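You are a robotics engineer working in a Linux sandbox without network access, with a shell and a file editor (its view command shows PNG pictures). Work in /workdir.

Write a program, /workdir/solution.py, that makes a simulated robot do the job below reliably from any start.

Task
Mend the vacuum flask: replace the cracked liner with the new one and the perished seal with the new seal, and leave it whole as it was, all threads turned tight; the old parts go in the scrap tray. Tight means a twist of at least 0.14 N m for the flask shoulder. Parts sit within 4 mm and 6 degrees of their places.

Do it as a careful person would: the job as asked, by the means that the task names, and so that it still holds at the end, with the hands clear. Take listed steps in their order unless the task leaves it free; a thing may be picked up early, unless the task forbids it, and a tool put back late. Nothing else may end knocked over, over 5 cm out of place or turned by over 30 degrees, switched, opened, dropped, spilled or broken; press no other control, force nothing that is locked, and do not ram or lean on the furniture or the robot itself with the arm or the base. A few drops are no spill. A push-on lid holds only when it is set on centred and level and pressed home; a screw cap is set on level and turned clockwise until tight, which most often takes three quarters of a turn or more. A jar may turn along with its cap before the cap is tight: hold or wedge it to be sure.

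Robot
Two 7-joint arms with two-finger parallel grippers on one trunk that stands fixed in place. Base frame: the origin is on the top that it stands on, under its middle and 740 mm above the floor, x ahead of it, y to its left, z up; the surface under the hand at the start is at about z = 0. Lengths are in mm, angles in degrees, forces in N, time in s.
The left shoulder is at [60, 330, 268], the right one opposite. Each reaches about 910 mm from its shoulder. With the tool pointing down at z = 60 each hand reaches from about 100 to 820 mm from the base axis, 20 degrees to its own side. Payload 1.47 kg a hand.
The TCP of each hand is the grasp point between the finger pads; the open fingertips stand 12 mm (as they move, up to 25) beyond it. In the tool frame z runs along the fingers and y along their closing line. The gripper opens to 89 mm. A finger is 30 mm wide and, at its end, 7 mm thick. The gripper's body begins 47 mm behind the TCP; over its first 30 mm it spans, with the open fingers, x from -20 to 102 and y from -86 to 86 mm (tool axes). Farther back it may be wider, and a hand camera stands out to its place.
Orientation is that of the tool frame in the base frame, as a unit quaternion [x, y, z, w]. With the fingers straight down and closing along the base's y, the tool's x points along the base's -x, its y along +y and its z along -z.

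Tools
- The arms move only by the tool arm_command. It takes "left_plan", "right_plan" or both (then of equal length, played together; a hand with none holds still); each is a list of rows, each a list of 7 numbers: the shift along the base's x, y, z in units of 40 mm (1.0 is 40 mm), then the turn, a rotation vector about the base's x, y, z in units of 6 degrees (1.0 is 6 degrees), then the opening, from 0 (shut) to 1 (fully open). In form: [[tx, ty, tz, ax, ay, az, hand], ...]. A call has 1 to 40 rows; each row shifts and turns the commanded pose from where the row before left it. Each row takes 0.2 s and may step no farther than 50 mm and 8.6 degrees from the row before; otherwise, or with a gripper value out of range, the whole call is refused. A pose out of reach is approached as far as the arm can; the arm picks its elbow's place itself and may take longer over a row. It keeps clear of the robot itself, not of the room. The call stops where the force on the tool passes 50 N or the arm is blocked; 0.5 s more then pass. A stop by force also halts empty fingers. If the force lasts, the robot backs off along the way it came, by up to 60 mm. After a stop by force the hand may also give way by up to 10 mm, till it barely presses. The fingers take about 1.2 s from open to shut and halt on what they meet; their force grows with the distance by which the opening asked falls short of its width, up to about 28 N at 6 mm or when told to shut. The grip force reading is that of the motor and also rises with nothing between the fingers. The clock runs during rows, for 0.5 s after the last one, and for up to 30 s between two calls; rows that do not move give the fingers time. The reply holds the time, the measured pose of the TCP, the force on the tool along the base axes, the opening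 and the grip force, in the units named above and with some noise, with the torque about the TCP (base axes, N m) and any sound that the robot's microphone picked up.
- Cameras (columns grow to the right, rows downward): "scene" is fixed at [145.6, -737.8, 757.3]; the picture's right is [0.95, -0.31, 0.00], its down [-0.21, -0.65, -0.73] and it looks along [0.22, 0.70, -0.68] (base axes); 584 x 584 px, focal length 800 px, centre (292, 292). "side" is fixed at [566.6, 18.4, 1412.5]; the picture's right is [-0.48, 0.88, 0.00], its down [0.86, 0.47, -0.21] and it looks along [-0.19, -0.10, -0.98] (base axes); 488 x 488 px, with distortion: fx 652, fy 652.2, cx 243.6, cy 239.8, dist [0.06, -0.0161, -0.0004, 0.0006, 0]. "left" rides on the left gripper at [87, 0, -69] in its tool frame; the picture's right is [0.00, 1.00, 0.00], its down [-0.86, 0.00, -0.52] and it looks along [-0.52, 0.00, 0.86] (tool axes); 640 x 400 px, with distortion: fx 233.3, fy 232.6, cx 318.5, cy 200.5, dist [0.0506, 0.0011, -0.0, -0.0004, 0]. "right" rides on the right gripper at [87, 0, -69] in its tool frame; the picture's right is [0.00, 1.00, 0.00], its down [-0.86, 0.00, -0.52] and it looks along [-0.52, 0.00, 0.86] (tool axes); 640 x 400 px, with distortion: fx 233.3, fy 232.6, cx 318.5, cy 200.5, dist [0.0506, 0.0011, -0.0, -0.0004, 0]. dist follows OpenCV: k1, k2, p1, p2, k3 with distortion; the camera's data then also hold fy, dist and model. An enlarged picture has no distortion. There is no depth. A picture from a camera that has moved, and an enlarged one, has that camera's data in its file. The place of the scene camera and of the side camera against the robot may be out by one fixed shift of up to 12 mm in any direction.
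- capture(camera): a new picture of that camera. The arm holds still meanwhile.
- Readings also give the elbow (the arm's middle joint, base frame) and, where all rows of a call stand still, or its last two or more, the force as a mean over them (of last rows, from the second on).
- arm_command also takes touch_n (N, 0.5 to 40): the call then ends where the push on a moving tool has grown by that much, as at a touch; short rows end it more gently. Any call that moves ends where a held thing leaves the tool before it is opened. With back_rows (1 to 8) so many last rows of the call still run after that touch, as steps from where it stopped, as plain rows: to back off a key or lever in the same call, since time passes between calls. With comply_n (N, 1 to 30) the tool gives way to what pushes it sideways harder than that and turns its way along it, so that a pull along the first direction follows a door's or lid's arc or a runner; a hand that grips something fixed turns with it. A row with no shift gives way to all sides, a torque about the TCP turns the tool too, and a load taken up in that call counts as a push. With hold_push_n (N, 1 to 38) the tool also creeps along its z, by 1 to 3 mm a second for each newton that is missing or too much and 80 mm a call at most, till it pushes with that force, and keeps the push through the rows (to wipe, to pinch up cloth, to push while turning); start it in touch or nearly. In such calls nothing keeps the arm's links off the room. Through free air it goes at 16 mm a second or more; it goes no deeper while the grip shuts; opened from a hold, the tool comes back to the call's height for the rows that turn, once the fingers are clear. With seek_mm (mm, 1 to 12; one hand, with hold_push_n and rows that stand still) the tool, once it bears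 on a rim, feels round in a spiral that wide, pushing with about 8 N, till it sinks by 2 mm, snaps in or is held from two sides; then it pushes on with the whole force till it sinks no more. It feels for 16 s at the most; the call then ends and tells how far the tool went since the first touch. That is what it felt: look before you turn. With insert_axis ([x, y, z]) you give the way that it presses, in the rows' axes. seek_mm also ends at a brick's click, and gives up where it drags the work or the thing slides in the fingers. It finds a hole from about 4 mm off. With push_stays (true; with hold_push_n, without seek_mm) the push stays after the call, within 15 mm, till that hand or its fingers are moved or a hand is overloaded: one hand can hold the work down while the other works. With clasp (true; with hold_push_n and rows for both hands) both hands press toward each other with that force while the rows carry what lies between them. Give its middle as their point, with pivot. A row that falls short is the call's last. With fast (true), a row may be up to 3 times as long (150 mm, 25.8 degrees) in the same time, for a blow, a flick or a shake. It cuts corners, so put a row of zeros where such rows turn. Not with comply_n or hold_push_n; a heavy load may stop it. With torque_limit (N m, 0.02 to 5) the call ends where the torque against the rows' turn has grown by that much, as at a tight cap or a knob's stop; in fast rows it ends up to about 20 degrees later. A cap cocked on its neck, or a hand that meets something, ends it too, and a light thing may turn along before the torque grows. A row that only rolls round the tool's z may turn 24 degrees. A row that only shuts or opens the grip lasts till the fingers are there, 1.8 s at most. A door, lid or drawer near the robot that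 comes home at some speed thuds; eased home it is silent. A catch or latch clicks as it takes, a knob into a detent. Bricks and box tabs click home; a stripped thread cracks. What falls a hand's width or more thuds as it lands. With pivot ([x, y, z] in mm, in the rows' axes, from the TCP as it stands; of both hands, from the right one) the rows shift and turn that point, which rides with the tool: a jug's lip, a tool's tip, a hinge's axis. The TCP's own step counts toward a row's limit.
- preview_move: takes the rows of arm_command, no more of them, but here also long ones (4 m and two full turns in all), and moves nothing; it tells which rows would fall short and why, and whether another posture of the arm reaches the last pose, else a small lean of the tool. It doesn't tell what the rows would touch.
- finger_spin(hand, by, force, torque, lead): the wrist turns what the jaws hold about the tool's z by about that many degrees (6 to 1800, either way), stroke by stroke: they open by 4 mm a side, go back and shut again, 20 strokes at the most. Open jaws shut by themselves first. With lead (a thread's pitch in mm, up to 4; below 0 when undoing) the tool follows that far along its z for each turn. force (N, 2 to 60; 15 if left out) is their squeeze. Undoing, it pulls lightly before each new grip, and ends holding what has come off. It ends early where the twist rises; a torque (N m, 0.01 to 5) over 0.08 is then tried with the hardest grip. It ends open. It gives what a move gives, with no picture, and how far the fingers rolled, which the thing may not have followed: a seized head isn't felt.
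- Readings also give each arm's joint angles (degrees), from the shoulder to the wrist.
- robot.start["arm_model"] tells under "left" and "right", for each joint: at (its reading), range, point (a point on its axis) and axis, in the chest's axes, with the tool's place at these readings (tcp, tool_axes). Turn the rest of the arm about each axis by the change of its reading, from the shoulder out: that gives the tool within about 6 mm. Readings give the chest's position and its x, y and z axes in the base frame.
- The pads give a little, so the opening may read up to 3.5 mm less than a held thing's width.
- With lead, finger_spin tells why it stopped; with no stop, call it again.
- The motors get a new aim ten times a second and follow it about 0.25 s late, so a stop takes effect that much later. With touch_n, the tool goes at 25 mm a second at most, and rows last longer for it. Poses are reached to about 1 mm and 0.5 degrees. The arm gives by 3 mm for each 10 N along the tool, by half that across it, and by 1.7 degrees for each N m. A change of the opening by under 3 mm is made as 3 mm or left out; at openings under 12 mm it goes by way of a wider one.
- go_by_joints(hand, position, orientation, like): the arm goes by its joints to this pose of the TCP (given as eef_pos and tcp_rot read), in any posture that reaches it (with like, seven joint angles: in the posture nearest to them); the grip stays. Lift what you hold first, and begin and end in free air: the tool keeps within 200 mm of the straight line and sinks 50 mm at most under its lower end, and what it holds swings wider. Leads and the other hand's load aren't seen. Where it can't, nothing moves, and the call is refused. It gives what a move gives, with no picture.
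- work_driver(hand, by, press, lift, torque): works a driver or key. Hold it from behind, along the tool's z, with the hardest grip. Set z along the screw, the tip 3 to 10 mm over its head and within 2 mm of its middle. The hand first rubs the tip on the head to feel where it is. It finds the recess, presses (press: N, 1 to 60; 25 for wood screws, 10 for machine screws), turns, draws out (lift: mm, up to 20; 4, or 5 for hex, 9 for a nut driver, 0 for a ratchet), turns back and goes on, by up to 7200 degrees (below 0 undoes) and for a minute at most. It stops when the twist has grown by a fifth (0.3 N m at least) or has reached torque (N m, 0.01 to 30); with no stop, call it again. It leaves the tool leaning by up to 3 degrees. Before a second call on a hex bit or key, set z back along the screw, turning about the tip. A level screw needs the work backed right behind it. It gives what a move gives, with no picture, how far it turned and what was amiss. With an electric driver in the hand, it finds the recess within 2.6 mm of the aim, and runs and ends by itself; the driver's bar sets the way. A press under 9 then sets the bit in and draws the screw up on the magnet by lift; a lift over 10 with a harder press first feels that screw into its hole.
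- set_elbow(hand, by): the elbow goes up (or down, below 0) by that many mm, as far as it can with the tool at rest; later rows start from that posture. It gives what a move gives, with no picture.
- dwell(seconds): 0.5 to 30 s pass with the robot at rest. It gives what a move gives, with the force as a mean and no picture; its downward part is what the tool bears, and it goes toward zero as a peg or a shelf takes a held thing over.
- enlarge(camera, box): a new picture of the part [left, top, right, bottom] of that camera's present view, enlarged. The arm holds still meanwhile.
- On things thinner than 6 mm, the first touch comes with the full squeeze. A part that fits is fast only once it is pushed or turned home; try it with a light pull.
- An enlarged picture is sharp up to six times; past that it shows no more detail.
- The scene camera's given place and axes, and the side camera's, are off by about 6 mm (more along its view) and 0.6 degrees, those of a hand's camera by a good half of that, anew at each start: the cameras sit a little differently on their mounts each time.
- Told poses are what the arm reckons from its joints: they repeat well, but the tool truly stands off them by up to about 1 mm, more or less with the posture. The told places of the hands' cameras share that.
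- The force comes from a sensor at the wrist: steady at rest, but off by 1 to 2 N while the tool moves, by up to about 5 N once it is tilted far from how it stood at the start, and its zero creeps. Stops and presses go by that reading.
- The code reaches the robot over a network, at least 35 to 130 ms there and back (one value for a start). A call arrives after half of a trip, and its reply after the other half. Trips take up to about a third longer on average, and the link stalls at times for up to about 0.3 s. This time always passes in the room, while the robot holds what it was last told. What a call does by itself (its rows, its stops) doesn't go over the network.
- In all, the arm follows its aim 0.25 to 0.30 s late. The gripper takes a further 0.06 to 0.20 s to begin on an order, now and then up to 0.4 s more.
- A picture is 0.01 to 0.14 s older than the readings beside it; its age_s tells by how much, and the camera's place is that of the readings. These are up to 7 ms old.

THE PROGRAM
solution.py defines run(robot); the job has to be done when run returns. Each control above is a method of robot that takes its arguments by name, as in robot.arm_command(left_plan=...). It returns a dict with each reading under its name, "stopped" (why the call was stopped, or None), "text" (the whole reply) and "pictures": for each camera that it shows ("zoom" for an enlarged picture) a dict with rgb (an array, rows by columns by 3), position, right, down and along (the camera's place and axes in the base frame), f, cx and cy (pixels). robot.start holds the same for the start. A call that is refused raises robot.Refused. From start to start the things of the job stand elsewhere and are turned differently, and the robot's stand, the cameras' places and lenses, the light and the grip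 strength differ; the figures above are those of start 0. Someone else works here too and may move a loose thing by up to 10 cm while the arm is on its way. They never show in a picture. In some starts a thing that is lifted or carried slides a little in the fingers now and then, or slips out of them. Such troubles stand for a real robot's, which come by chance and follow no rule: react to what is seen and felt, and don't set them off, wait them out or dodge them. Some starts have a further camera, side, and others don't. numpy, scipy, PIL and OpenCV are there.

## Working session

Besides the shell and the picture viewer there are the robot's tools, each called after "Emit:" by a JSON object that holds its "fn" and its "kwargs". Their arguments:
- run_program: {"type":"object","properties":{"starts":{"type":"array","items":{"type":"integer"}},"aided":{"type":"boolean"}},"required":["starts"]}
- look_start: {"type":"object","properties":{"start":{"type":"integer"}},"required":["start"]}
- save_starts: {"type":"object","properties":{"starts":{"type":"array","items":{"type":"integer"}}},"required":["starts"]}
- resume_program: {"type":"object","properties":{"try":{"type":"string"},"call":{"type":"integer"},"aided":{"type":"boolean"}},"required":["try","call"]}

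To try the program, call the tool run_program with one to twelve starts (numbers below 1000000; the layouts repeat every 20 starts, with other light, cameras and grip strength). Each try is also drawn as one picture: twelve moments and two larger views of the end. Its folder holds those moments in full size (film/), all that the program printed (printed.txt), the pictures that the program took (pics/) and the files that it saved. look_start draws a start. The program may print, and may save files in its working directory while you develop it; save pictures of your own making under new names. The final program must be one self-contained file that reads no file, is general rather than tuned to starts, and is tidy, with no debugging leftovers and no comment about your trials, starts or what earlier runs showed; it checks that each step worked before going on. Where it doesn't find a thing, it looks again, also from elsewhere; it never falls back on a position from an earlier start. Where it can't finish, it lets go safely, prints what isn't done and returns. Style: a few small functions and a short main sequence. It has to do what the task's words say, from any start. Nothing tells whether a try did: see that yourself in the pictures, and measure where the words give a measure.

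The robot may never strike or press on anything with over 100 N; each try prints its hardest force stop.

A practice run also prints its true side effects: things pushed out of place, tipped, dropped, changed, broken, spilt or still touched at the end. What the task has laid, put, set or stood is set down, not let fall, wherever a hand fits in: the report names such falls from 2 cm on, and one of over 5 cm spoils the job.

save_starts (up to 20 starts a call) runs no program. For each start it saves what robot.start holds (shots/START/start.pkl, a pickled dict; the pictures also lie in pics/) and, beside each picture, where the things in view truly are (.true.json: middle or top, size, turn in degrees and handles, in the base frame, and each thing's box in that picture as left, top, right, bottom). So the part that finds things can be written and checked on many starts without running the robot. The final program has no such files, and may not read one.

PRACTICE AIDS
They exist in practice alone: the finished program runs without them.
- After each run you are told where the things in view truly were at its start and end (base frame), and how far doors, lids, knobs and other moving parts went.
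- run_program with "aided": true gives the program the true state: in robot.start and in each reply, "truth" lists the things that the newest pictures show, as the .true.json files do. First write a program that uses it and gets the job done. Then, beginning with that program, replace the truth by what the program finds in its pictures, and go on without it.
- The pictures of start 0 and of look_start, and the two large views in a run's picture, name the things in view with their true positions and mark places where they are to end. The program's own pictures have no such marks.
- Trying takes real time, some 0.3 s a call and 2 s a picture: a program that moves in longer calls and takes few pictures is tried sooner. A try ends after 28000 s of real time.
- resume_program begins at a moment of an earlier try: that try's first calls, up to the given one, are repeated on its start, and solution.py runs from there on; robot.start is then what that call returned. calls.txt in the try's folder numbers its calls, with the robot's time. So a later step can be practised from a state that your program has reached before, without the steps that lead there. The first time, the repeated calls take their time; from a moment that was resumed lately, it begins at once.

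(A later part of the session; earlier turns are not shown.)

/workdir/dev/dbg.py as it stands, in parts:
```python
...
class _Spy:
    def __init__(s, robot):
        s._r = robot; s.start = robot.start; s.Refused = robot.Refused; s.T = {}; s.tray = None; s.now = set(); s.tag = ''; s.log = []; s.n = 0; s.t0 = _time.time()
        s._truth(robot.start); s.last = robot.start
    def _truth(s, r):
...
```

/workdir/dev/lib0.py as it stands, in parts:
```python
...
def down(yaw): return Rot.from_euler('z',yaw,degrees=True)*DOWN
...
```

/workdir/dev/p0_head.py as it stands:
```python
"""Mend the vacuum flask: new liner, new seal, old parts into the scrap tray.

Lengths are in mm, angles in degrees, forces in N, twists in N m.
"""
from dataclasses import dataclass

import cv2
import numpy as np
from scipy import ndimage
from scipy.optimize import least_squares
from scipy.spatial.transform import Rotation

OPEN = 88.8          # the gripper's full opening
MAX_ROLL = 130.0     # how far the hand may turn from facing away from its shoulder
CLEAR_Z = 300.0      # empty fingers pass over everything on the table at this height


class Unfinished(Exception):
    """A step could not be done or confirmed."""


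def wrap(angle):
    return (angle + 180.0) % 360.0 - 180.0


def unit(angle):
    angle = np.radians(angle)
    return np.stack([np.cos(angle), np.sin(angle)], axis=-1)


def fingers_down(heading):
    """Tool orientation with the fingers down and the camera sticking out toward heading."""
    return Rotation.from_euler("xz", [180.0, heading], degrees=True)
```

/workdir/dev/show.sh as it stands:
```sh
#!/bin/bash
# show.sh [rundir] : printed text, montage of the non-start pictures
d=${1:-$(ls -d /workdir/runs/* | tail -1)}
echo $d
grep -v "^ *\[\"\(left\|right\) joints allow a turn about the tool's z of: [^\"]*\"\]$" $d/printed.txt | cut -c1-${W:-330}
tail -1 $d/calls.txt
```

```bash
cd /workdir; W=210 dev/show.sh | sed -n '20,175p'
```

```text
  11   21.7 r 17  p=[420.4, 49.7, 450.2] h=47 F=[0.05, 0.08, 0.09] M=[-0.01, -0.02, 0.01] w=88.8 g=0.1 j=[62, 19, -22, 57, 7, 106, -4]
  12 r capture survey
STEP take_cover_off
  13   25.1 r 13  p=[230.4, -64.2, 302.3] h=127 F=[0.0, -0.29, -0.14] M=[0.03, 0.0, 0.0] w=88.8 g=0.1 j=[77, -34, -15, 134, -8, 79, -61]
  14   26.3 r 3  p=[231.6, -65.1, 303.4] h=127 F=[0.02, 0.21, 0.1] M=[-0.03, -0.01, 0.0] w=88.8 g=0.1 j=[77, -34, -15, 134, -8, 79, -62]
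  15   27.6 r 3  p=[230.5, -65.1, 303.5] h=127 F=[0.1, 0.12, 0.07] M=[-0.03, 0.01, 0.0] w=88.8 g=0.1 j=[77, -34, -15, 134, -8, 79, -61]
  16   28.8 r 3  p=[231.3, -65.1, 302.6] h=127 F=[0.13, 0.02, 0.2] M=[0.01, 0.0, 0.0] w=88.8 g=0.1 j=[77, -34, -15, 134, -9, 79, -61]
  17   30.1 r 3  p=[231.6, -65.0, 303.4] h=127 F=[0.07, 0.04, 0.0] M=[-0.03, 0.02, -0.01] w=88.8 g=0.0 j=[77, -34, -15, 134, -8, 79, -61]
  18   36.2 r 27  p=[231.4, -65.0, 303.1] h=-73 F=[0.03, 0.16, 0.06] M=[-0.03, -0.02, 0.0] w=88.8 g=0.1 j=[33, -34, 18, 134, 10, 79, 119]
  19 r capture cal:flask cover
  20 r enlarge cal:flask cover
  21   38.0 r 5  p=[230.9, -65.2, 393.3] h=-73 F=[-0.24, -0.15, 0.35] M=[-0.02, 0.02, 0.0] w=88.8 g=0.1 j=[31, -32, 18, 117, 9, 93, 119]
  22   42.5 r 19  p=[203.8, -107.4, 393.4] h=57 F=[0.02, 0.02, 0.0] M=[-0.02, 0.01, 0.0] w=88.8 g=0.0 j=[66, -39, -5, 123, -4, 96, 5]
  23 r capture cal:flask cover
  24 r enlarge cal:flask cover
  25   43.9 r 3  p=[203.8, -107.6, 393.1] h=57 F=[0.1, 0.1, 0.05] M=[0.0, 0.01, 0.0] w=88.8 g=0.1 j=[66, -40, -5, 124, -3, 96, 4]
  26   48.4 r 19  p=[230.9, -64.9, 303.3] h=-173 F=[-0.09, 0.04, 0.19] M=[-0.01, -0.04, 0.0] w=88.8 g=0.0 j=[101, -40, -32, 133, -20, 83, -109]
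  27 r capture cal:flask cover
  28 r enlarge cal:flask cover
  29   51.2 r 10  p=[231.3, -65.1, 302.6] h=127 F=[0.08, 0.17, 0.06] M=[-0.01, 0.01, 0.01] w=88.8 g=0.0 j=[87, -35, -22, 134, -13, 80, -57]
  30 r capture look:flask cover
  31 r enlarge look:flask cover
  32   52.7 r 3  p=[230.9, -65.2, 275.0] h=127 F=[0.31, 0.23, -0.43] M=[0.0, 0.01, 0.01] w=78.8 g=0.1 j=[86, -36, -23, 138, -13, 75, -57]
  33   56.1 r 14 {'touch_n': 3.0} p=[230.7, -65.2, 217.7] h=127 F=[0.12, 0.11, 0.14] M=[-0.01, 0.01, 0.01] w=78.8 g=0.0 j=[85, -34, -24, 146, -14, 65, -57]
  34   58.0 r 3  p=[230.8, -65.1, 218.0] h=127 F=[0.02, 0.07, 0.32] M=[-0.02, 0.01, 0.0] w=57.5 g=21.9 j=[85, -34, -24, 146, -14, 65, -57]
  35   60.0 r 7  p=[230.7, -64.7, 232.9] h=127 F=[-0.09, -0.01, -0.05] M=[-0.01, -0.04, 0.0] w=57.5 g=21.6 j=[86, -34, -25, 144, -15, 68, -56]
  36 r capture held:flask cover
      T flask cover [230.0, -64.0, 222.0] yaw -86.0 tilt 0 [186.0, 258.0]
      T scrap tray [383.0, 250.0, 18.0] yaw -90.0 tilt 0 [0.0, 35.0]
  37 r enlarge held:flask cover
   HOLD flask cover off=[ 1.  -0.1 -0.1] tilt=0 w=57.5 g=21.6 F=-0.05
  38   62.5 r 8  p=[230.9, -65.2, 297.6] h=127 F=[0.05, -0.24, -0.2] M=[0.03, -0.02, 0.01] w=57.5 g=21.1 j=[86, -36, -22, 135, -12, 79, -57]
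solution.py:284: RuntimeWarning: invalid value encountered in divide
  wrist = at(self.room(170), GRID - 110 * outward / far[..., None])
solution.py:537: RuntimeWarning: invalid value encountered in cast
  cell = np.clip(np.rint((xy - GRID[0, 0]) / CELL).astype(int), 0, np.array(field.shape[::-1]) - 1)
   spot [150.  75.] room 116.29703349613008 66.70832032063167
  39   65.0 r 9  p=[149.5, 75.1, 298.6] h=78 F=[-0.2, 0.33, -0.1] M=[-0.01, -0.02, 0.0] w=57.5 g=21.4 j=[84, -12, -6, 118, -1, 74, 1]
  40   66.3 r 3  p=[149.5, 75.0, 298.4] h=77 F=[-0.03, -0.01, -0.34] M=[0.01, -0.01, 0.01] w=57.5 g=22.0 j=[84, -12, -6, 118, -1, 74, 2]
  41   68.9 r 10  p=[151.5, 74.2, 58.7] h=78 F=[0.09, 0.39, -0.55] M=[0.01, 0.0, 0.0] w=57.5 g=21.6 j=[81, 7, -3, 140, 1, 32, -1]
  42   70.2 r 3  p=[149.4, 75.9, 59.7] h=78 F=[0.0, 0.11, -0.08] M=[-0.02, -0.01, 0.0] w=57.5 g=21.4 j=[81, 7, -3, 140, 1, 33, -1]
  43   71.4 r 3  p=[149.9, 74.5, 58.3] h=77 F=[0.25, 0.05, -0.22] M=[-0.03, 0.03, 0.01] w=57.5 g=21.9 j=[81, 7, -3, 140, 0, 33, 0]
  44 r capture held:flask cover
      T flask cover [150.0, 75.0, 47.0] yaw -136.0 tilt 0 [11.0, 84.0]
  45 r enlarge held:flask cover
   HOLD flask cover off=[ 0.5 -0.   0.3] tilt=0 w=57.5 g=21.9 F=-0.22
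  46   73.1 r 4 {'touch_n': 2.5} p=[150.1, 74.7, 53.6] h=77 F=[0.2, 0.05, -0.56] M=[-0.01, 0.03, 0.01] w=57.5 g=21.7 j=[81, 8, -3, 140, 0, 32, 0]
  47   74.8 r 11 {'touch_n': 2.5} p=[150.6, 75.1, 47.0] h=77 F=[0.0, 0.3, 0.4] M=[0.01, -0.05, 0.01] w=57.5 g=21.3 j=[86, 9, -8, 140, 2, 31, -2] STOP stopped in row 6 (right hand): the force on the tool changed
   seat flask cover over by 0.0 F 0.4
  48   76.5 r 3  p=[150.6, 75.1, 47.0] h=77 F=[-0.1, 0.09, -0.01] M=[-0.03, -0.03, 0.01] w=74.8 g=0.1 j=[86, 9, -8, 140, 2, 31, -2]
  49   78.5 r 7  p=[149.5, 74.6, 132.1] h=77 F=[0.14, -0.19, 0.46] M=[0.0, 0.02, 0.0] w=74.8 g=0.1 j=[85, -2, -8, 137, -1, 46, 1]
  50   79.8 r 3  p=[151.4, 75.7, 132.0] h=77 F=[0.22, 0.06, 0.21] M=[-0.01, 0.02, -0.01] w=74.8 g=0.0 j=[85, -2, -8, 137, -1, 46, 1]
  51   81.0 r 3  p=[150.5, 74.5, 131.9] h=77 F=[0.35, 0.17, -0.05] M=[-0.03, 0.05, 0.01] w=74.8 g=0.0 j=[85, -3, -8, 137, 0, 45, 0]
  52   82.7 r 3  p=[150.5, 74.5, 131.8] h=77 F=[0.32, 0.16, -0.03] M=[-0.01, 0.04, 0.0] w=88.8 g=0.1 j=[85, -3, -8, 137, 0, 45, 0]
  53 r capture put:flask cover
      T flask cover [150.0, 76.0, 36.0] yaw -136.0 tilt 0 [0.0, 72.0]
  54 r enlarge put:flask cover
STEP unscrew
  55   85.2 r 8  p=[150.4, 74.6, 296.2] h=77 F=[-0.14, -0.12, 0.36] M=[-0.03, -0.03, 0.01] w=88.8 g=0.0 j=[83, -12, -5, 119, -1, 74, 1]
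  56   87.7 r 9  p=[230.8, -64.9, 296.3] h=127 F=[0.27, -0.26, 0.34] M=[-0.05, 0.0, 0.0] w=88.8 g=0.1 j=[87, -36, -23, 135, -13, 79, -57]
  57   88.9 r 3  p=[230.8, -64.7, 296.3] h=127 F=[0.05, -0.02, 0.22] M=[-0.01, 0.0, 0.01] w=88.8 g=0.0 j=[87, -35, -23, 134, -13, 79, -56]
  58 r capture look:flask shoulder
      T pouring ring [231.0, -65.0, 211.0] yaw -86.0 tilt 0 [201.0, 221.0]
      T cork stopper [231.0, -65.0, 207.0] yaw -86.0 tilt 0 [178.0, 236.0]
  59 r enlarge look:flask shoulder
  60   90.4 r 3  p=[230.9, -65.2, 267.4] h=127 F=[0.18, 0.31, -0.26] M=[0.0, -0.02, 0.0] w=70.8 g=0.1 j=[86, -36, -23, 140, -14, 74, -56]
  61   94.2 r 16 {'touch_n': 3.0} p=[231.7, -65.2, 197.5] h=127 F=[0.02, 0.2, -0.22] M=[-0.03, 0.0, 0.01] w=70.8 g=0.0 j=[85, -32, -25, 149, -15, 61, -57]
  62   95.9 r 3  p=[231.7, -65.1, 197.5] h=127 F=[-0.05, 0.13, -0.24] M=[-0.03, -0.03, 0.01] w=62.8 g=0.0 j=[85, -32, -25, 149, -15, 61, -57]
  63   98.4 r 9  p=[231.7, -65.6, 197.0] h=-73 F=[0.3, -0.1, -0.1] M=[0.0, 0.05, 0.02] w=62.8 g=0.1 j=[47, -29, 9, 149, 6, 60, 126]
  64   99.6 r 3  p=[230.2, -64.3, 197.4] h=-73 F=[0.06, -0.16, -0.25] M=[0.01, 0.01, -0.01] w=62.8 g=0.0 j=[47, -29, 10, 149, 5, 60, 126]
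  65  100.9 r 3  p=[231.5, -65.2, 197.3] h=-73 F=[-0.12, -0.1, -0.2] M=[-0.02, -0.02, 0.0] w=62.8 g=0.0 j=[47, -29, 9, 149, 5, 60, 126]
  66  102.5 r 3  p=[231.2, -65.2, 197.3] h=-73 F=[-0.45, -0.16, -0.1] M=[0.03, -0.04, -0.01] w=50.8 g=21.3 j=[47, -29, 9, 149, 5, 60, 126]
  67  105.6 r 12 {'hold_push_n': 28} p=[234.1, -61.4, 193.7] h=-54 F=[-1.1, -2.4, 26.6] M=[-0.52, 0.35, -0.17] w=50.8 g=21.2 j=[50, -28, 7, 149, 4, 59, 107]
  68  108.8 r 13 {'hold_push_n': 18} p=[234.7, -61.7, 196.0] h=-173 F=[1.5, 1.3, 19.1] M=[-0.49, -0.03, -0.04] w=50.8 g=22.0 j=[89, -32, -30, 148, -18, 61, -114]
  69  110.3 r 4  p=[233.3, -63.0, 196.5] h=-173 F=[2.6, 1.9, 7.84] M=[0.02, -0.16, 0.02] w=50.8 g=21.1 j=[89, -33, -29, 149, -18, 61, -114]
  70  111.7 r 4  p=[233.0, -63.2, 196.4] h=-173 F=[2.27, 1.91, 4.21] M=[0.1, -0.15, 0.02] w=50.8 g=20.5 j=[89, -33, -29, 149, -18, 61, -114]
  71  113.2 r 4  p=[231.7, -64.5, 196.1] h=-173 F=[1.39, 1.41, 2.95] M=[0.0, -0.04, 0.0] w=50.8 g=20.8 j=[89, -33, -29, 149, -18, 62, -114]
  72  114.6 r 4  p=[231.9, -64.8, 196.2] h=-173 F=[0.22, 2.47, 2.55] M=[0.08, -0.04, 0.01] w=50.8 g=21.3 j=[89, -33, -30, 149, -18, 62, -114]
  73  116.0 r 4  p=[231.2, -65.2, 195.9] h=-173 F=[0.07, 0.37, 1.02] M=[0.05, -0.03, 0.0] w=50.8 g=21.3 j=[89, -33, -29, 149, -18, 62, -114]
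  74  117.7 r 3  p=[231.2, -65.2, 195.8] h=-173 F=[0.05, 0.36, 0.36] M=[-0.03, 0.0, 0.01] w=62.8 g=0.0 j=[89, -33, -29, 149, -18, 62, -114]
  75  120.8 r 12  p=[231.7, -65.3, 196.4] h=-73 F=[0.0, 0.0, -0.1] M=[0.0, 0.0, 0.0] w=62.8 g=0.0 j=[37, -30, 18, 149, 11, 60, 121]
  76  122.0 r 3  p=[230.9, -64.9, 196.7] h=-73 F=[-0.13, 0.08, 0.22] M=[-0.02, -0.02, 0.02] w=62.8 g=0.0 j=[37, -30, 18, 149, 10, 61, 121]
  77  123.7 r 3  p=[231.0, -64.8, 196.8] h=-73 F=[-0.06, 0.15, 0.32] M=[-0.05, -0.03, 0.02] w=51.7 g=22.0 j=[37, -30, 18, 149, 10, 61, 121]
  78  127.8 r 17 {'hold_push_n': 18} p=[233.4, -61.5, 197.8] h=-173 F=[1.9, 0.9, 18.6] M=[-0.44, -0.11, -0.05] w=51.7 g=21.6 j=[82, -31, -23, 148, -13, 61, -119]
  79  129.2 r 4  p=[232.6, -62.4, 198.1] h=-173 F=[2.56, 1.69, 8.11] M=[-0.16, -0.23, 0.03] w=51.7 g=21.8 j=[82, -31, -23, 149, -14, 61, -119]
  80  130.7 r 4  p=[231.9, -62.9, 198.4] h=-173 F=[2.21, 1.73, 4.73] M=[-0.02, -0.2, 0.04] w=51.7 g=21.7 j=[82, -31, -23, 149, -13, 61, -119]
  81  132.1 r 4  p=[231.8, -63.4, 198.4] h=-173 F=[1.57, 1.9, 2.8] M=[0.05, -0.14, 0.02] w=51.7 g=21.7 j=[82, -32, -23, 149, -13, 61, -119]
  82  133.6 r 4  p=[231.0, -64.3, 198.1] h=-173 F=[1.36, 1.51, 1.89] M=[0.08, -0.13, 0.01] w=51.7 g=21.3 j=[82, -32, -23, 149, -13, 61, -119]
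  83  135.0 r 3  p=[230.6, -65.0, 197.3] h=-173 F=[0.26, 0.44, 0.64] M=[-0.04, 0.01, 0.0] w=62.8 g=0.0 j=[82, -31, -23, 149, -13, 61, -119]
  84  138.1 r 12  p=[230.7, -65.2, 197.1] h=-73 F=[0.2, 0.2, 0.2] M=[-0.03, 0.03, 0.0] w=62.8 g=0.1 j=[30, -32, 25, 149, 15, 62, 117]
  85  139.3 r 3  p=[230.6, -64.8, 197.6] h=-73 F=[-0.01, -0.08, 0.31] M=[0.01, 0.0, 0.0] w=62.8 g=0.2 j=[30, -32, 25, 149, 15, 62, 117]
  86  141.0 r 3  p=[230.7, -64.6, 198.2] h=-73 F=[-0.54, -0.55, 1.99] M=[-0.01, 0.04, 0.0] w=50.8 g=21.6 j=[30, -32, 25, 149, 15, 62, 117]
  87  145.0 r 17 {'hold_push_n': 18} p=[232.4, -62.0, 199.7] h=-173 F=[-1.0, -2.1, 19.4] M=[-0.42, 0.06, -0.16] w=50.8 g=21.9 j=[76, -30, -17, 148, -10, 61, -121]
  88  146.5 r 4  p=[232.1, -62.8, 199.7] h=-173 F=[-0.02, 0.36, 8.66] M=[-0.18, -0.07, -0.04] w=50.8 g=21.9 j=[76, -30, -17, 148, -10, 61, -122]
  89  147.9 r 4  p=[231.9, -63.6, 200.1] h=-173 F=[1.21, 1.75, 3.61] M=[-0.01, -0.1, 0.02] w=50.8 g=21.7 j=[76, -30, -17, 149, -10, 61, -122]
  90  149.3 r 4  p=[231.3, -63.9, 199.9] h=-173 F=[1.37, 1.87, 2.38] M=[0.08, -0.16, 0.03] w=50.8 g=21.3 j=[76, -30, -17, 149, -10, 61, -122]
  91  150.8 r 4  p=[231.2, -64.0, 199.8] h=-173 F=[1.27, 2.02, 2.63] M=[0.07, -0.15, 0.03] w=50.8 g=21.7 j=[76, -30, -17, 149, -10, 61, -122]
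  92  152.2 r 4  p=[231.1, -64.6, 200.0] h=-173 F=[-0.23, 1.5, 0.92] M=[0.04, -0.04, 0.02] w=50.8 g=21.5 j=[76, -30, -17, 149, -10, 61, -122]
  93  154.1 r 6  p=[231.2, -65.0, 208.3] h=-173 F=[-0.06, 0.02, -0.79] M=[-0.01, -0.01, 0.0] w=50.8 g=21.2 j=[76, -31, -17, 148, -9, 63, -122]
  94 r capture held:flask shoulder
      T flask body [241.0, -87.0, 68.0] yaw -67.0 tilt 0 [0.0, 135.0]
      T pouring ring [232.0, -65.0, 226.0] yaw -26.0 tilt 0 [216.0, 236.0]
      T cork stopper [231.0, -64.0, 222.0] yaw -25.0 tilt 0 [193.0, 251.0]
      T flask shoulder [231.0, -65.0, 181.0] yaw -26.0 tilt 0 [137.0, 224.0]
  95 r enlarge held:flask shoulder
   HOLD flask shoulder off=[ 0.2  0.  -3.7] tilt=0 w=50.8 g=21.2 F=-0.79
  96  157.2 r 11  p=[230.8, -64.7, 278.5] h=-173 F=[0.05, 0.07, -0.61] M=[-0.04, 0.01, 0.02] w=50.8 g=21.2 j=[76, -33, -15, 138, -8, 75, -122]
   spot [ 380. -150.] room 117.04699910719626 60.20797289396148
  97  158.4 r 3  p=[230.6, -64.9, 288.0] h=-173 F=[0.01, -0.03, -0.38] M=[-0.01, 0.01, -0.01] w=50.8 g=21.2 j=[76, -34, -14, 136, -8, 76, -122]
  98  164.9 r 29  p=[379.8, -151.4, 287.6] h=-21 F=[-0.08, 0.2, -0.72] M=[-0.07, -0.04, 0.0] w=50.8 g=21.4 j=[26, -22, 2, 129, 1, 73, 49]
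  99  166.2 r 3  p=[379.8, -149.4, 288.4] h=-21 F=[-0.22, 0.19, -0.69] M=[-0.02, -0.04, 0.0] w=50.8 g=21.3 j=[26, -21, 3, 128, 1, 74, 49]
 100  167.4 r 3  p=[379.7, -150.9, 288.0] h=-21 F=[-0.06, 0.1, -0.73] M=[-0.01, 0.0, 0.0] w=50.8 g=21.6 j=[26, -22, 3, 128, 1, 73, 49]
 101  169.8 r 9  p=[379.5, -149.1, 87.1] h=-21 F=[0.29, 0.14, -0.97] M=[-0.02, -0.02, 0.0] w=50.8 g=21.0 j=[25, -5, 5, 149, 0, 36, 50]
 102  171.1 r 3  p=[380.7, -150.1, 86.9] h=-21 F=[-0.05, 0.26, -0.55] M=[-0.03, -0.02, 0.0] w=50.8 g=21.1 j=[25, -5, 4, 149, 0, 36, 50]
 103  172.3 r 3  p=[379.5, -150.4, 87.8] h=-21 F=[-0.02, 0.2, -0.51] M=[-0.05, -0.02, 0.02] w=50.8 g=21.0 j=[25, -5, 4, 149, 1, 36, 49]
 104 r capture held:flask shoulder
      T pouring ring [378.0, -151.0, 105.0] yaw 126.0 tilt 0 [95.0, 116.0]
      T cork stopper [378.0, -152.0, 101.0] yaw 127.0 tilt 0 [72.0, 130.0]
      T flask shoulder [379.0, -150.0, 60.0] yaw 126.0 tilt 0 [16.0, 104.0]
      T spares carton [683.0, -480.0, 60.0] yaw -86.0 tilt 0 [0.0, 120.0]
 105 r enlarge held:flask shoulder
   HOLD flask shoulder off=[-0.6 -0.2 -3.2] tilt=0 w=50.8 g=21.0 F=-0.51
 106  174.0 r 4 {'touch_n': 2.5} p=[379.7, -150.3, 80.1] h=-21 F=[0.14, 0.21, -0.66] M=[-0.02, 0.0, 0.01] w=50.8 g=21.5 j=[25, -4, 4, 150, 1, 34, 49]
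 107  176.0 r 10 {'touch_n': 2.5} p=[380.3, -150.2, 70.9] h=-21 F=[-0.2, 0.3, 0.5] M=[-0.07, 0.02, 0.0] w=50.8 g=21.5 j=[25, -3, 4, 150, 1, 33, 49] STOP stopped in row 7 (right hand): the force on the tool chan
   seat flask shoulder over by -4.1 F 0.5
 108  177.7 r 3  p=[380.3, -150.2, 70.8] h=-21 F=[-0.02, 0.21, 0.19] M=[-0.03, 0.01, 0.0] w=66.8 g=0.0 j=[25, -3, 4, 150, 1, 33, 49]
 109  179.9 r 8  p=[379.3, -150.4, 173.1] h=-21 F=[-0.42, 0.08, 0.26] M=[-0.04, -0.04, 0.0] w=66.8 g=0.0 j=[25, -16, 5, 143, 1, 53, 49]
 110  181.2 r 3  p=[380.5, -150.3, 173.1] h=-21 F=[-0.27, 0.12, -0.04] M=[-0.02, -0.05, 0.01] w=66.8 g=0.0 j=[25, -16, 5, 143, 1, 53, 49]
 111  182.8 r 3  p=[380.4, -150.3, 173.1] h=-21 F=[-0.29, 0.11, -0.03] M=[-0.02, -0.04, 0.0] w=88.8 g=0.1 j=[25, -16, 5, 143, 1, 53, 49]
 112 r capture put:flask shoulder
      T pouring ring [379.0, -150.0, 88.0] yaw 126.0 tilt 0 [78.0, 98.0]
      T cork stopper [378.0, -151.0, 84.0] yaw 127.0 tilt 0 [55.0, 113.0]
      T flask shoulder [380.0, -150.0, 43.0] yaw 126.0 tilt 0 [0.0, 86.0]
      T cracked liner [231.0, -64.0, 103.0] yaw -67.0 tilt 0 [10.0, 195.0]
 113 r enlarge put:flask shoulder
STEP scrap_seal
 114  184.7 r 5  p=[381.0, -150.5, 257.9] h=-21 F=[-0.39, 0.19, 0.22] M=[-0.05, -0.01, 0.01] w=88.8 g=0.1 j=[24, -21, 4, 133, 2, 68, 48]
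 115  189.5 r 21  p=[230.2, -64.3, 258.0] h=128 F=[-0.28, 0.11, 0.16] M=[-0.01, -0.01, 0.01] w=88.8 g=0.0 j=[61, -32, -3, 141, -2, 71, -68]
 116  190.9 r 3  p=[231.7, -65.4, 257.7] h=127 F=[-0.12, 0.12, 0.1] M=[-0.02, -0.01, 0.0] w=88.8 g=0.0 j=[61, -32, -3, 141, -2, 70, -68]
 117  192.2 r 3  p=[230.8, -65.3, 257.7] h=127 F=[0.06, 0.1, 0.1] M=[-0.02, 0.01, 0.01] w=88.8 g=0.2 j=[61, -32, -3, 141, -2, 70, -68]
 118  193.4 r 3  p=[230.8, -64.4, 258.8] h=128 F=[0.07, 0.23, 0.07] M=[-0.03, -0.01, 0.01] w=88.8 g=0.0 j=[61, -32, -3, 141, -2, 71, -68]
 119  194.7 r 3  p=[231.0, -65.4, 257.6] h=127 F=[-0.07, 0.31, 0.1] M=[-0.04, -0.02, 0.02] w=88.8 g=0.0 j=[61, -32, -4, 141, -1, 71, -68]
 120 r capture look:perished seal
      T perished seal [231.0, -64.0, 192.0] yaw -67.0 tilt 0 [186.0, 198.0]
 121 r enlarge look:perished seal
 122  196.2 r 3  p=[231.1, -64.0, 230.3] h=127 F=[0.16, 0.47, -0.39] M=[-0.04, 0.01, 0.0] w=64.0 g=0.1 j=[61, -30, -3, 145, -2, 66, -68]
 123  198.7 r 9 {'touch_n': 3.0} p=[231.5, -63.9, 198.5] h=127 F=[-0.11, 0.29, 0.0] M=[-0.03, -0.02, 0.01] w=64.0 g=0.0 j=[61, -29, -3, 149, -2, 60, -68]
 124  200.3 r 3  p=[231.5, -63.9, 198.6] h=127 F=[-0.14, 0.25, 0.2] M=[-0.04, -0.02, 0.01] w=42.4 g=0.7 j=[61, -29, -3, 149, -2, 60, -68]
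 125  202.1 r 6  p=[231.1, -64.0, 202.9] h=127 F=[-0.07, 0.28, 0.07] M=[-0.05, -0.03, 0.02] w=42.4 g=0.7 j=[61, -29, -3, 148, -2, 61, -68]
   SEAL ask 42.3 w 42.4 g 0.7 F 0.07
 126  204.6 r 9  p=[231.2, -64.1, 224.7] h=127 F=[-0.18, 0.29, -0.03] M=[-0.06, -0.02, 0.0] w=42.4 g=0.4 j=[60, -30, -3, 146, -2, 65, -68]
   SEAL up w 42.4 g 0.4 F -0.03
 127  206.0 r 3  p=[231.3, -64.0, 225.5] h=127 F=[-0.33, 0.25, -0.01] M=[-0.04, -0.04, 0.0] w=35.9 g=1.2 j=[60, -30, -3, 145, -2, 65, -68]
 128 r capture held:perished seal
      T perished seal [231.0, -64.0, 204.0] yaw -68.0 tilt 1 [198.0, 210.0]
 129 r enlarge held:perished seal
```

```bash
cd /workdir; cat > dev/p1_arm.py <<'E'
class Arm:
    """One arm with its fingers down. Roll is the hand's heading against its line from the shoulder."""

    def __init__(self, robot, side):
        self.robot, self.side = robot, side
        self.base = np.array(robot.start["arm_model"][side]["point"][0][:2])
        self.opening = OPEN
        self.read(robot.start)
        self.aim, self.aim_roll = self.pos.copy(), self.roll

    def read(self, reply):
        def get(name):
            return reply[f"{self.side}_{name}"]
        self.pos = np.array(get("eef_pos"), float)
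        self.rot = Rotation.from_quat(get("tcp_rot"))
        self.push = reply.get(f"{self.side}_mean force", get("force"))[2]
        self.twist = get("moment")[2]
        self.width, self.squeeze = get("width"), get("grip_force")

    def bearing(self, xy):
        return np.degrees(np.arctan2(xy[1] - self.base[1], xy[0] - self.base[0]))

    @property
    def roll(self):
        x, y, _ = self.rot.apply([1, 0, 0])
        return wrap(np.degrees(np.arctan2(y, x)) - self.bearing(self.pos))

    def reaches(self, xy, z):
        """Whether the hand gets there with its fingers down, neither cramped nor stretched."""
        farthest = np.sqrt(max(630.0 ** 2 - (z - 21.0) ** 2, 0.0)) + 76.0
        return 205.0 <= np.linalg.norm(xy - self.base) <= farthest

    def play(self, shift=(0, 0, 0), turn=0.0, count=0, before=0, after=2, **options):
        """Shifts and turns the hand in count rows between still ones; returns why it stopped."""
        hand = min(self.opening / OPEN, 1.0)
        still = [0.0] * 6 + [hand]
        moving = [*np.divide(shift, 40.0 * max(count, 1)), 0.0, 0.0, turn / 6.0 / max(count, 1), hand]
        rows = [still] * before + [moving] * count + [still] * after
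        for first in range(0, len(rows), 40):
            reply = self.robot.arm_command(**{f"{self.side}_plan": rows[first:first + 40]}, **options)
            self.read(reply)
            if reply["stopped"]:
                return reply["stopped"]
        return None

    def grip(self, opening):
        self.opening = opening
        self.play(after=3)

    def go(self, xy=None, z=None, roll=None, step=40.0):
        """A straight move through free air; the heading stays unless a roll is given."""
        goal = np.r_[self.aim[:2] if xy is None else xy, self.aim[2] if z is None else z]
        swept = self.bearing(goal) - self.bearing(self.aim)
        roll = self.aim_roll - swept if roll is None else roll
        turn, length = roll + swept - self.aim_roll, np.linalg.norm(goal - self.aim)
        if length < 0.2 and abs(turn) < 0.5:
            return
        count = int(max(length / step, abs(turn) / (8.4 if length > 0 else 23.0))) + 1
        stopped = self.play(goal - self.aim, turn, count, after=1)
        self.aim, self.aim_roll = goal, roll
        if stopped or np.linalg.norm(self.pos - goal) > 5.0:
            self.aim, self.aim_roll = self.pos.copy(), self.roll
            raise Unfinished(f"the {self.side} hand was stopped on its way: {stopped}")

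    def lower(self, z, touch=3.0, step=5.0):
        """Goes straight down to z; returns True if it touched something on the way."""
        drop = z - self.aim[2]
        stopped = self.play((0, 0, drop), count=int(abs(drop) / step) + 1, touch_n=touch)
        self.aim[2] = self.pos[2] if stopped else z
        return bool(stopped)

    def lift(self, by, step=10.0):
        stopped = self.play((0, 0, by), count=int(abs(by) / step) + 1, after=3)
        self.aim[2] = self.pos[2] if stopped else self.aim[2] + by

    def turn_pressing(self, by, push, step=20.0, **options):
        """Turns (counter-clockwise from above) while pressing down; returns why it stopped."""
        stopped = self.play(turn=by, count=int(abs(by) / step) + 1, before=4, after=0,
                            hold_push_n=push, **options)
        self.aim_roll = self.roll if stopped else self.aim_roll + by
        return stopped

    def ease(self):
        """Stops pressing down."""
        self.play(after=8, hold_push_n=1)
        self.aim[2] = self.pos[2]

    def swing(self, position, rot, joints):
        """Goes by the joints (given as for the right arm) to a pose in free air."""
        mirror = -1.0 if self.side == "left" else 1.0
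        self.read(self.robot.go_by_joints(
            hand=self.side, position=[float(v) for v in position], orientation=list(rot.as_quat()),
            like=list(np.multiply(joints, [mirror, 1, mirror, 1, mirror, 1, mirror]))))
        self.aim, self.aim_roll = np.array(position, float), 0.0

    def swing_over(self, xy, z):
        """Brings the hand over xy with the elbow straight above the line from the shoulder."""
        out, up = np.linalg.norm(xy - self.base) - 76.0, z - 21.0
        upper, fore, span = 297.7, 351.2, np.hypot(out, up)
        lean = np.arctan2(out, up) - np.arccos((upper**2 + span**2 - fore**2) / (2 * upper * span))
        bend = np.arccos((span**2 - upper**2 - fore**2) / (2 * upper * fore))
        lean, bend, bearing = np.degrees(lean) - 10.2, np.degrees(bend) + 22.9, self.bearing(xy)
        self.swing([*xy, z], fingers_down(bearing), [bearing, lean, 0, bend, 0, 180 - lean - bend, 0])

    def park(self):
        """Stands the arm up over its own foot, out of the other arm's way."""
        rot = fingers_down(0.0) * Rotation.from_euler("y", 40.0, degrees=True)
        self.swing([*(self.base + [360.0, 0.0]), 740.0], rot, [0, -12, 0, 52, 0, 100, 0])


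E
python3 - <<'E'
s=open('/workdir/dev/dbg.py').read()
s=s.replace("s._r = robot; s.start = robot.start;","s._r = robot; s.start = dict(robot.start); s.start.setdefault('arm_model', {'left': {'point': [[60., 330., 0]]}, 'right': {'point': [[60., -330., 0]]}});")
s=s.replace("        s._truth(robot.start)","        s._truth(robot.start)")
open('/workdir/dev/dbg.py','w').write(s)
E
cat > dev/e2.py <<'E'
def tr(arm,*names):
    arm.robot.capture(camera=arm.side)
    print('   >>',arm.pos,[(n,arm.robot.T[n]['centre'],arm.robot.T[n]['foot_top_z'],arm.robot.T[n]['tilt'],arm.robot.T[n]['yaw']) for n in names if n in arm.robot.now])
def run(robot):
    arm=Arm(robot,'right'); arm.opening=64
    c=np.array([231.,-64.])
    for ask in (42.6,42.2,41.8,41.5,41.2):
        arm.go(c,215); arm.lower(188); 
        arm.grip(ask)
        print('ASK',ask,arm.width,arm.squeeze)
        arm.lift(6,step=3); tr(arm,'perished seal','cracked liner')
        if arm.squeeze<10:
            arm.lift(8,step=3); tr(arm,'perished seal','cracked liner')
            arm.lift(8,step=3); tr(arm,'perished seal','cracked liner')
            arm.lift(-18,step=4)
        else: arm.lift(-5,step=3)
        arm.grip(64); tr(arm,'perished seal','cracked liner')
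        c=np.array(robot.T['perished seal']['centre'][:2],float)
E
cat > dev/x.sh <<'E'
#!/bin/bash
cd /workdir; cat dev/p0_head.py dev/p1_arm.py dev/p3_job.py ${1:-dev/e2.py} dev/dbg.py > solution.py
E
chmod +x dev/x.sh; dev/x.sh; sed -n 120,126p runs/019_start1/calls.txt
```

```text
120 194.8 s capture
121 194.9 s enlarge
122 196.2 s arm_command
123 198.7 s arm_command
124 200.3 s arm_command
125 202.1 s arm_command
126 204.6 s arm_command
```

Emit:
{"fn": "resume_program", "kwargs": {"try": "019_start1", "call": 122, "aided": true}}

```text
start 1: the program ran to its end; ended at 272 s after 60 calls; force stops 0; side effects: none; picture: runs/020_start1/film.png
truly, at the start (base frame, mm): flask body middle [233.0, -90.0, 68.0], turned -86.0 degrees; new liner middle [427.0, -298.0, 96.0], turned -123.0 degrees; new seal middle [451.0, -11.0, 6.0], turned 118.0 degrees; flask cover middle [231.0, -65.0, 207.0], turned -86.0 degrees; flask shoulder middle [231.0, -65.0, 166.0], turned -86.0 degrees; scrap tray top [383.0, 250.0, 4.0], turned 90.0 degrees; liner carton middle [427.0, -298.0, 25.0], turned -123.0 degrees
truly, at the end (base frame, mm): flask body middle [241.0, -87.0, 68.0], turned -67.0 degrees; new liner middle [427.0, -298.0, 96.0], turned -123.0 degrees; new seal middle [451.0, -11.0, 6.0], turned 118.0 degrees; pouring ring middle [379.0, -150.0, 88.0], turned 126.0 degrees; cork stopper middle [378.0, -151.0, 84.0], turned 127.0 degrees; flask cover middle [150.0, 76.0, 36.0], turned -136.0 degrees; flask shoulder middle [380.0, -150.0, 43.0], turned 126.0 degrees; cracked liner middle [231.0, -64.0, 103.0], turned -67.0 degrees; perished seal middle [230.0, -64.0, 192.0], turned -68.0 degrees; scrap tray top [383.0, 250.0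, 4.0], turned 90.0 degrees; liner carton middle [427.0, -298.0, 25.0], turned -123.0 degrees; scrap tray middle [383.0, 250.0, 18.0], turned -90.0 degrees
0.06] M=[-0.07, 0.01, 0.0] w=64.0 g=0.2 j=[60, -28, -3, 150, -2, 58, -68]
  51  261.7 r 3  p=[229.9, -63.8, 188.5] h=127 F=[0.07, 0.34, 0.04] M=[-0.06, -0.02, 0.01] w=42.0 g=1.7 j=[60, -28, -3, 150, -2, 58, -68]
ASK 41.2 42.0 1.7
  52  263.6 r 6  p=[229.7, -63.8, 194.3] h=127 F=[0.17, 0.45, 0.02] M=[-0.07, -0.01, 0.01] w=41.6 g=0.9 j=[60, -28, -3, 149, -2, 59, -68]
  53 r capture 
      T perished seal [230.0, -64.0, 196.0] yaw -68.0 tilt 0 [190.0, 202.0]
   >> [229.7 -63.8 194.3] [('perished seal', [230.0, -64.0, 196.0], [190.0, 202.0], 0, -68.0), ('cracked liner', [231.0, -64.0, 103.0], [10.0, 195.0], 0, -67.0)]
  54  265.5 r 6  p=[229.4, -63.9, 202.8] h=127 F=[-0.29, 0.07, -0.06] M=[-0.04, -0.04, 0.01] w=41.6 g=1.0 j=[62, -29, -4, 148, -2, 61, -67]
  55 r capture 
      T perished seal [230.0, -65.0, 203.0] yaw -68.0 tilt 4 [195.0, 211.0]
   >> [229.4 -63.9 202.8] [('perished seal', [230.0, -65.0, 203.0], [195.0, 211.0], 4, -68.0), ('cracked liner', [231.0, -64.0, 103.0], [10.0, 195.0], 0, -67.0)]
  56  267.4 r 6  p=[229.5, -63.9, 211.0] h=127 F=[-0.16, 0.13, -0.26] M=[-0.03, -0.04, 0.01] w=41.6 g=0.9 j=[62, -30, -4, 147, -2, 62, -67]
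  57 r capture 
      T perished seal [230.0, -65.0, 211.0] yaw -68.0 tilt 4 [203.0, 219.0]
   >> [229.5 -63.9 211. ] [('perished seal', [230.0, -65.0, 211.0], [203.0, 219.0], 4, -68.0), ('cracked liner', [231.0, -64.0, 103.0], [10.0, 195.0], 0, -67.0)]
  58  269.8 r 8  p=[229.7, -63.6, 193.1] h=127 F=[0.05, 0.07, 1.46] M=[-0.04, 0.01, 0.0] w=42.8 g=2.8 j=[62, -28, -4, 150, -2, 59, -67]
  59  271.5 r 3  p=[229.6, -63.7, 192.8] h=127 F=[0.12, 0.12, 0.38] M=[-0.04, 0.0, 0.0] w=64.5 g=0.0 j=[62, -28, -4, 150, -2, 59, -67]
  60 r capture 
      T perished seal [230.0, -64.0, 192.0] yaw -68.0 tilt 0 [186.0, 198.0]
   >> [229.6 -63.7 192.8] [('perished seal', [230.0, -64.0, 192.0], [186.0, 198.0], 0, -68.0), ('cracked liner', [231.0, -64.0, 103.0], [10.0, 195.0], 0, -67.0)]
FINAL {'flask body': ([241.0, -87.0, 68.0], -67.0, 0), 'new liner': ([427.0, -298.0, 96.0], -123.0, 0), 'new seal': ([451.0, -11.0, 6.0], 118.0, 0), 'flask cover': ([150.0, 76.0, 36.0], -136.0, 0), 'flask shoulder': ([380.0, -150.0, 43.0], 126.0, 0), 'liner carton': ([427.0, -298.0, 25.0], -123.0, 0), 'scrap tray': ([383.0, 250.0, 18.0], -90.0, 0), 'pouring ring': ([379.0, -150.0, 88.0], 126.0, 0), 'cork stopper': ([378.0, -151.0, 84.0], 127.0, 0), 'cracked liner': ([231.0, -64.0, 103.0], -67.0, 0), 'perished seal': ([230.0, -64.0, 192.0], -68.0, 0)}
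REAL 58
```

```bash
cd /workdir; W=200 dev/show.sh | grep -v "capture\|  T " | sed 's/j=\[[^]]*\]//'
```

```text
/workdir/runs/020_start1
   1  197.2 r 2  p=[230.9, -64.0, 214.3] h=127 F=[0.0, 0.2, 0.1] M=[-0.04, 0.0, 0.0] w=64.0 g=0.0 
   2  199.5 r 8 {'touch_n': 3.0} p=[231.4, -63.7, 187.7] h=127 F=[0.13, 0.11, 0.12] M=[-0.03, 0.01, 0.01] w=64.0 g=0.0 
   3  201.1 r 3  p=[231.4, -63.7, 187.7] h=127 F=[0.13, 0.09, 0.21] M=[-0.03, 0.0, 0.02] w=42.8 g=0.1 
ASK 42.6 42.8 0.1
   4  203.0 r 6  p=[231.3, -64.0, 193.2] h=127 F=[-0.08, 0.11, 0.22] M=[-0.02, -0.03, 0.0] w=42.8 g=0.0 
   >> [231.3 -64.  193.2] [('perished seal', [231.0, -64.0, 192.0], [186.0, 198.0], 0, -66.0), ('cracked liner', [231.0, -64.0, 103.0], [10.0, 195.0], 0, -67.0)]
   6  205.0 r 6  p=[230.9, -63.4, 201.7] h=127 F=[-0.19, 0.16, 0.25] M=[-0.02, -0.06, 0.0] w=42.8 g=0.1 
   >> [230.9 -63.4 201.7] [('perished seal', [231.0, -64.0, 192.0], [186.0, 198.0], 0, -67.0), ('cracked liner', [231.0, -64.0, 103.0], [10.0, 195.0], 0, -67.0)]
   8  206.9 r 6  p=[230.8, -63.6, 209.7] h=127 F=[-0.05, 0.26, 0.12] M=[-0.02, -0.01, 0.01] w=42.8 g=0.0 
   >> [230.8 -63.6 209.7] [('perished seal', [231.0, -64.0, 192.0], [186.0, 198.0], 0, -67.0), ('cracked liner', [231.0, -64.0, 103.0], [10.0, 195.0], 0, -67.0)]
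  10  209.3 r 8  p=[230.6, -63.9, 191.8] h=127 F=[0.0, 0.17, 0.11] M=[-0.03, -0.01, 0.01] w=42.8 g=0.0 
  11  210.9 r 3  p=[230.6, -63.9, 191.8] h=127 F=[-0.04, 0.15, 0.1] M=[-0.03, -0.01, 0.01] w=64.0 g=0.0 
   >> [230.6 -63.9 191.8] [('perished seal', [231.0, -64.0, 192.0], [186.0, 198.0], 0, -68.0), ('cracked liner', [231.0, -64.0, 103.0], [10.0, 195.0], 0, -67.0)]
  13  212.1 r 2  p=[230.3, -64.1, 215.2] h=127 F=[0.0, 0.3, 0.0] M=[-0.05, 0.0, 0.0] w=64.0 g=0.0 
  14  214.3 r 8 {'touch_n': 3.0} p=[230.4, -63.6, 188.2] h=127 F=[-0.36, 0.15, -0.08] M=[-0.03, -0.07, 0.0] w=64.0 g=0.0 
  15  216.2 r 3  p=[230.4, -63.6, 188.3] h=127 F=[-0.39, 0.12, -0.07] M=[-0.01, -0.07, 0.01] w=42.0 g=0.3 
ASK 42.2 42.0 0.3
  16  218.0 r 6  p=[230.9, -63.9, 193.8] h=127 F=[-0.27, 0.34, -0.02] M=[-0.06, -0.04, 0.01] w=42.0 g=0.3 
   >> [230.9 -63.9 193.8] [('perished seal', [231.0, -64.0, 198.0], [191.0, 204.0], 0, -68.0), ('cracked liner', [231.0, -64.0, 103.0], [10.0, 195.0], 0, -67.0)]
  18  220.0 r 6  p=[230.5, -64.1, 202.3] h=127 F=[-0.01, 0.04, -0.19] M=[-0.02, -0.01, 0.01] w=42.0 g=0.4 
   >> [230.5 -64.1 202.3] [('perished seal', [231.0, -65.0, 206.0], [200.0, 212.0], 0, -68.0), ('cracked liner', [231.0, -64.0, 103.0], [10.0, 195.0], 0, -67.0)]
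  20  221.9 r 6  p=[230.3, -63.8, 209.9] h=127 F=[0.04, 0.15, 0.05] M=[-0.02, -0.01, 0.0] w=42.0 g=0.4 
   >> [230.3 -63.8 209.9] [('perished seal', [231.0, -64.0, 214.0], [207.0, 220.0], 0, -68.0), ('cracked liner', [231.0, -64.0, 103.0], [10.0, 195.0], 0, -67.0)]
  22  224.3 r 8  p=[230.2, -63.5, 191.9] h=127 F=[0.06, 0.08, -0.17] M=[0.0, -0.02, 0.0] w=42.0 g=0.4 
  23  225.9 r 3  p=[230.2, -63.5, 191.9] h=127 F=[0.04, 0.07, -0.1] M=[-0.01, 0.0, 0.0] w=64.0 g=0.1 
   >> [230.2 -63.5 191.9] [('perished seal', [230.0, -64.0, 192.0], [186.0, 198.0], 0, -68.0), ('cracked liner', [231.0, -64.0, 103.0], [10.0, 195.0], 0, -67.0)]
  25  227.1 r 2  p=[229.8, -64.2, 215.2] h=127 F=[0.1, 0.4, 0.2] M=[-0.06, 0.01, 0.01] w=64.0 g=0.0 
  26  229.4 r 8 {'touch_n': 3.0} p=[230.0, -63.8, 187.8] h=127 F=[0.05, 0.23, 0.13] M=[-0.03, 0.0, 0.01] w=64.0 g=0.0 
  27  231.0 r 3  p=[230.0, -63.8, 187.8] h=127 F=[0.06, 0.17, 0.17] M=[-0.02, 0.02, 0.0] w=42.0 g=0.1 
ASK 41.8 42.0 0.1
  28  233.0 r 6  p=[230.0, -63.8, 194.0] h=127 F=[0.11, -0.2, -0.28] M=[0.03, 0.03, 0.0] w=42.0 g=0.0 
   >> [230.  -63.8 194. ] [('perished seal', [230.0, -64.0, 197.0], [191.0, 203.0], 0, -68.0), ('cracked liner', [231.0, -64.0, 103.0], [10.0, 195.0], 0, -67.0)]
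  30  235.0 r 6  p=[229.7, -63.5, 201.8] h=127 F=[0.11, 0.19, -0.08] M=[-0.02, 0.03, 0.01] w=42.0 g=0.0 
   >> [229.7 -63.5 201.8] [('perished seal', [230.0, -64.0, 205.0], [199.0, 211.0], 0, -68.0), ('cracked liner', [231.0, -64.0, 103.0], [10.0, 195.0], 0, -67.0)]
  32  236.9 r 6  p=[229.8, -63.6, 209.8] h=127 F=[-0.12, -0.12, -0.04] M=[0.0, -0.02, 0.0] w=42.0 g=0.1 
   >> [229.8 -63.6 209.8] [('perished seal', [230.0, -64.0, 213.0], [207.0, 219.0], 0, -68.0), ('cracked liner', [231.0, -64.0, 103.0], [10.0, 195.0], 0, -67.0)]
  34  239.3 r 8  p=[229.7, -63.5, 192.2] h=127 F=[0.05, 0.26, 0.14] M=[-0.05, -0.01, 0.01] w=42.0 g=0.1 
  35  240.9 r 3  p=[229.7, -63.5, 192.2] h=127 F=[0.07, 0.25, 0.21] M=[-0.04, -0.01, 0.01] w=64.0 g=0.1 
   >> [229.7 -63.5 192.2] [('perished seal', [230.0, -64.0, 192.0], [186.0, 198.0], 0, -68.0), ('cracked liner', [231.0, -64.0, 103.0], [10.0, 195.0], 0, -67.0)]
  37  242.1 r 2  p=[229.7, -64.0, 214.9] h=127 F=[0.1, 0.4, -0.2] M=[-0.07, 0.01, 0.01] w=64.0 g=0.1 
  38  244.3 r 8 {'touch_n': 3.0} p=[229.8, -63.9, 187.8] h=127 F=[0.2, 0.12, 0.14] M=[-0.01, -0.01, 0.0] w=64.0 g=0.1 
  39  246.2 r 3  p=[229.8, -63.9, 187.9] h=127 F=[0.19, 0.11, 0.19] M=[0.0, 0.0, 0.0] w=42.0 g=0.0 
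ASK 41.5 42.0 0.0
  40  248.0 r 6  p=[229.7, -64.1, 194.3] h=127 F=[0.24, 0.42, 0.07] M=[-0.07, 0.03, 0.01] w=42.0 g=0.4 
   >> [229.7 -64.1 194.3] [('perished seal', [230.0, -64.0, 197.0], [190.0, 203.0], 1, -68.0), ('cracked liner', [231.0, -64.0, 103.0], [10.0, 195.0], 0, -67.0)]
  42  250.0 r 6  p=[229.5, -63.9, 202.3] h=127 F=[0.19, 0.51, 0.17] M=[-0.08, 0.03, 0.01] w=42.0 g=0.1 
   >> [229.5 -63.9 202.3] [('perished seal', [229.0, -64.0, 204.0], [198.0, 211.0], 1, -68.0), ('cracked liner', [231.0, -64.0, 103.0], [10.0, 195.0], 0, -67.0)]
  44  251.9 r 6  p=[229.9, -63.7, 210.1] h=127 F=[0.18, 0.23, -0.09] M=[-0.05, 0.01, 0.0] w=42.0 g=0.1 
   >> [229.9 -63.7 210.1] [('perished seal', [230.0, -64.0, 212.0], [206.0, 219.0], 1, -68.0), ('cracked liner', [231.0, -64.0, 103.0], [10.0, 195.0], 0, -67.0)]
  46  254.3 r 8  p=[230.2, -63.9, 192.2] h=127 F=[0.14, 0.29, -0.04] M=[-0.03, 0.01, 0.01] w=42.0 g=0.4 
  47  256.3 r 3  p=[230.2, -63.9, 192.2] h=127 F=[0.1, 0.26, 0.07] M=[-0.04, 0.0, 0.01] w=64.0 g=0.1 
   >> [230.2 -63.9 192.2] [('perished seal', [230.0, -64.0, 192.0], [186.0, 198.0], 0, -68.0), ('cracked liner', [231.0, -64.0, 103.0], [10.0, 195.0], 0, -67.0)]
  49  257.4 r 2  p=[229.6, -63.8, 215.8] h=127 F=[0.2, 0.2, 0.1] M=[-0.04, 0.01, 0.0] w=64.0 g=0.0 
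  50  259.6 r 8 {'touch_n': 3.0} p=[229.9, -63.9, 188.5] h=127 F=[0.12, 0.43, -0.06] M=[-0.07, 0.01, 0.0] w=64.0 g=0.2 
  51  261.7 r 3  p=[229.9, -63.8, 188.5] h=127 F=[0.07, 0.34, 0.04] M=[-0.06, -0.02, 0.01] w=42.0 g=1.7 
ASK 41.2 42.0 1.7
  52  263.6 r 6  p=[229.7, -63.8, 194.3] h=127 F=[0.17, 0.45, 0.02] M=[-0.07, -0.01, 0.01] w=41.6 g=0.9 
   >> [229.7 -63.8 194.3] [('perished seal', [230.0, -64.0, 196.0], [190.0, 202.0], 0, -68.0), ('cracked liner', [231.0, -64.0, 103.0], [10.0, 195.0], 0, -67.0)]
  54  265.5 r 6  p=[229.4, -63.9, 202.8] h=127 F=[-0.29, 0.07, -0.06] M=[-0.04, -0.04, 0.01] w=41.6 g=1.0 
   >> [229.4 -63.9 202.8] [('perished seal', [230.0, -65.0, 203.0], [195.0, 211.0], 4, -68.0), ('cracked liner', [231.0, -64.0, 103.0], [10.0, 195.0], 0, -67.0)]
  56  267.4 r 6  p=[229.5, -63.9, 211.0] h=127 F=[-0.16, 0.13, -0.26] M=[-0.03, -0.04, 0.01] w=41.6 g=0.9 
   >> [229.5 -63.9 211. ] [('perished seal', [230.0, -65.0, 211.0], [203.0, 219.0], 4, -68.0), ('cracked liner', [231.0, -64.0, 103.0], [10.0, 195.0], 0, -67.0)]
  58  269.8 r 8  p=[229.7, -63.6, 193.1] h=127 F=[0.05, 0.07, 1.46] M=[-0.04, 0.01, 0.0] w=42.8 g=2.8 
  59  271.5 r 3  p=[229.6, -63.7, 192.8] h=127 F=[0.12, 0.12, 0.38] M=[-0.04, 0.0, 0.0] w=64.5 g=0.0 
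   >> [229.6 -63.7 192.8] [('perished seal', [230.0, -64.0, 192.0], [186.0, 198.0], 0, -68.0), ('cracked liner', [231.0, -64.0, 103.0], [10.0, 195.0], 0, -67.0)]
FINAL {'flask body': ([241.0, -87.0, 68.0], -67.0, 0), 'new liner': ([427.0, -298.0, 96.0], -123.0, 0), 'new seal': ([451.0, -11.0, 6.0], 118.0, 0), 'flask cover': ([150.0, 76.0, 36.0], -136.0, 0), 'f
REAL 58
```

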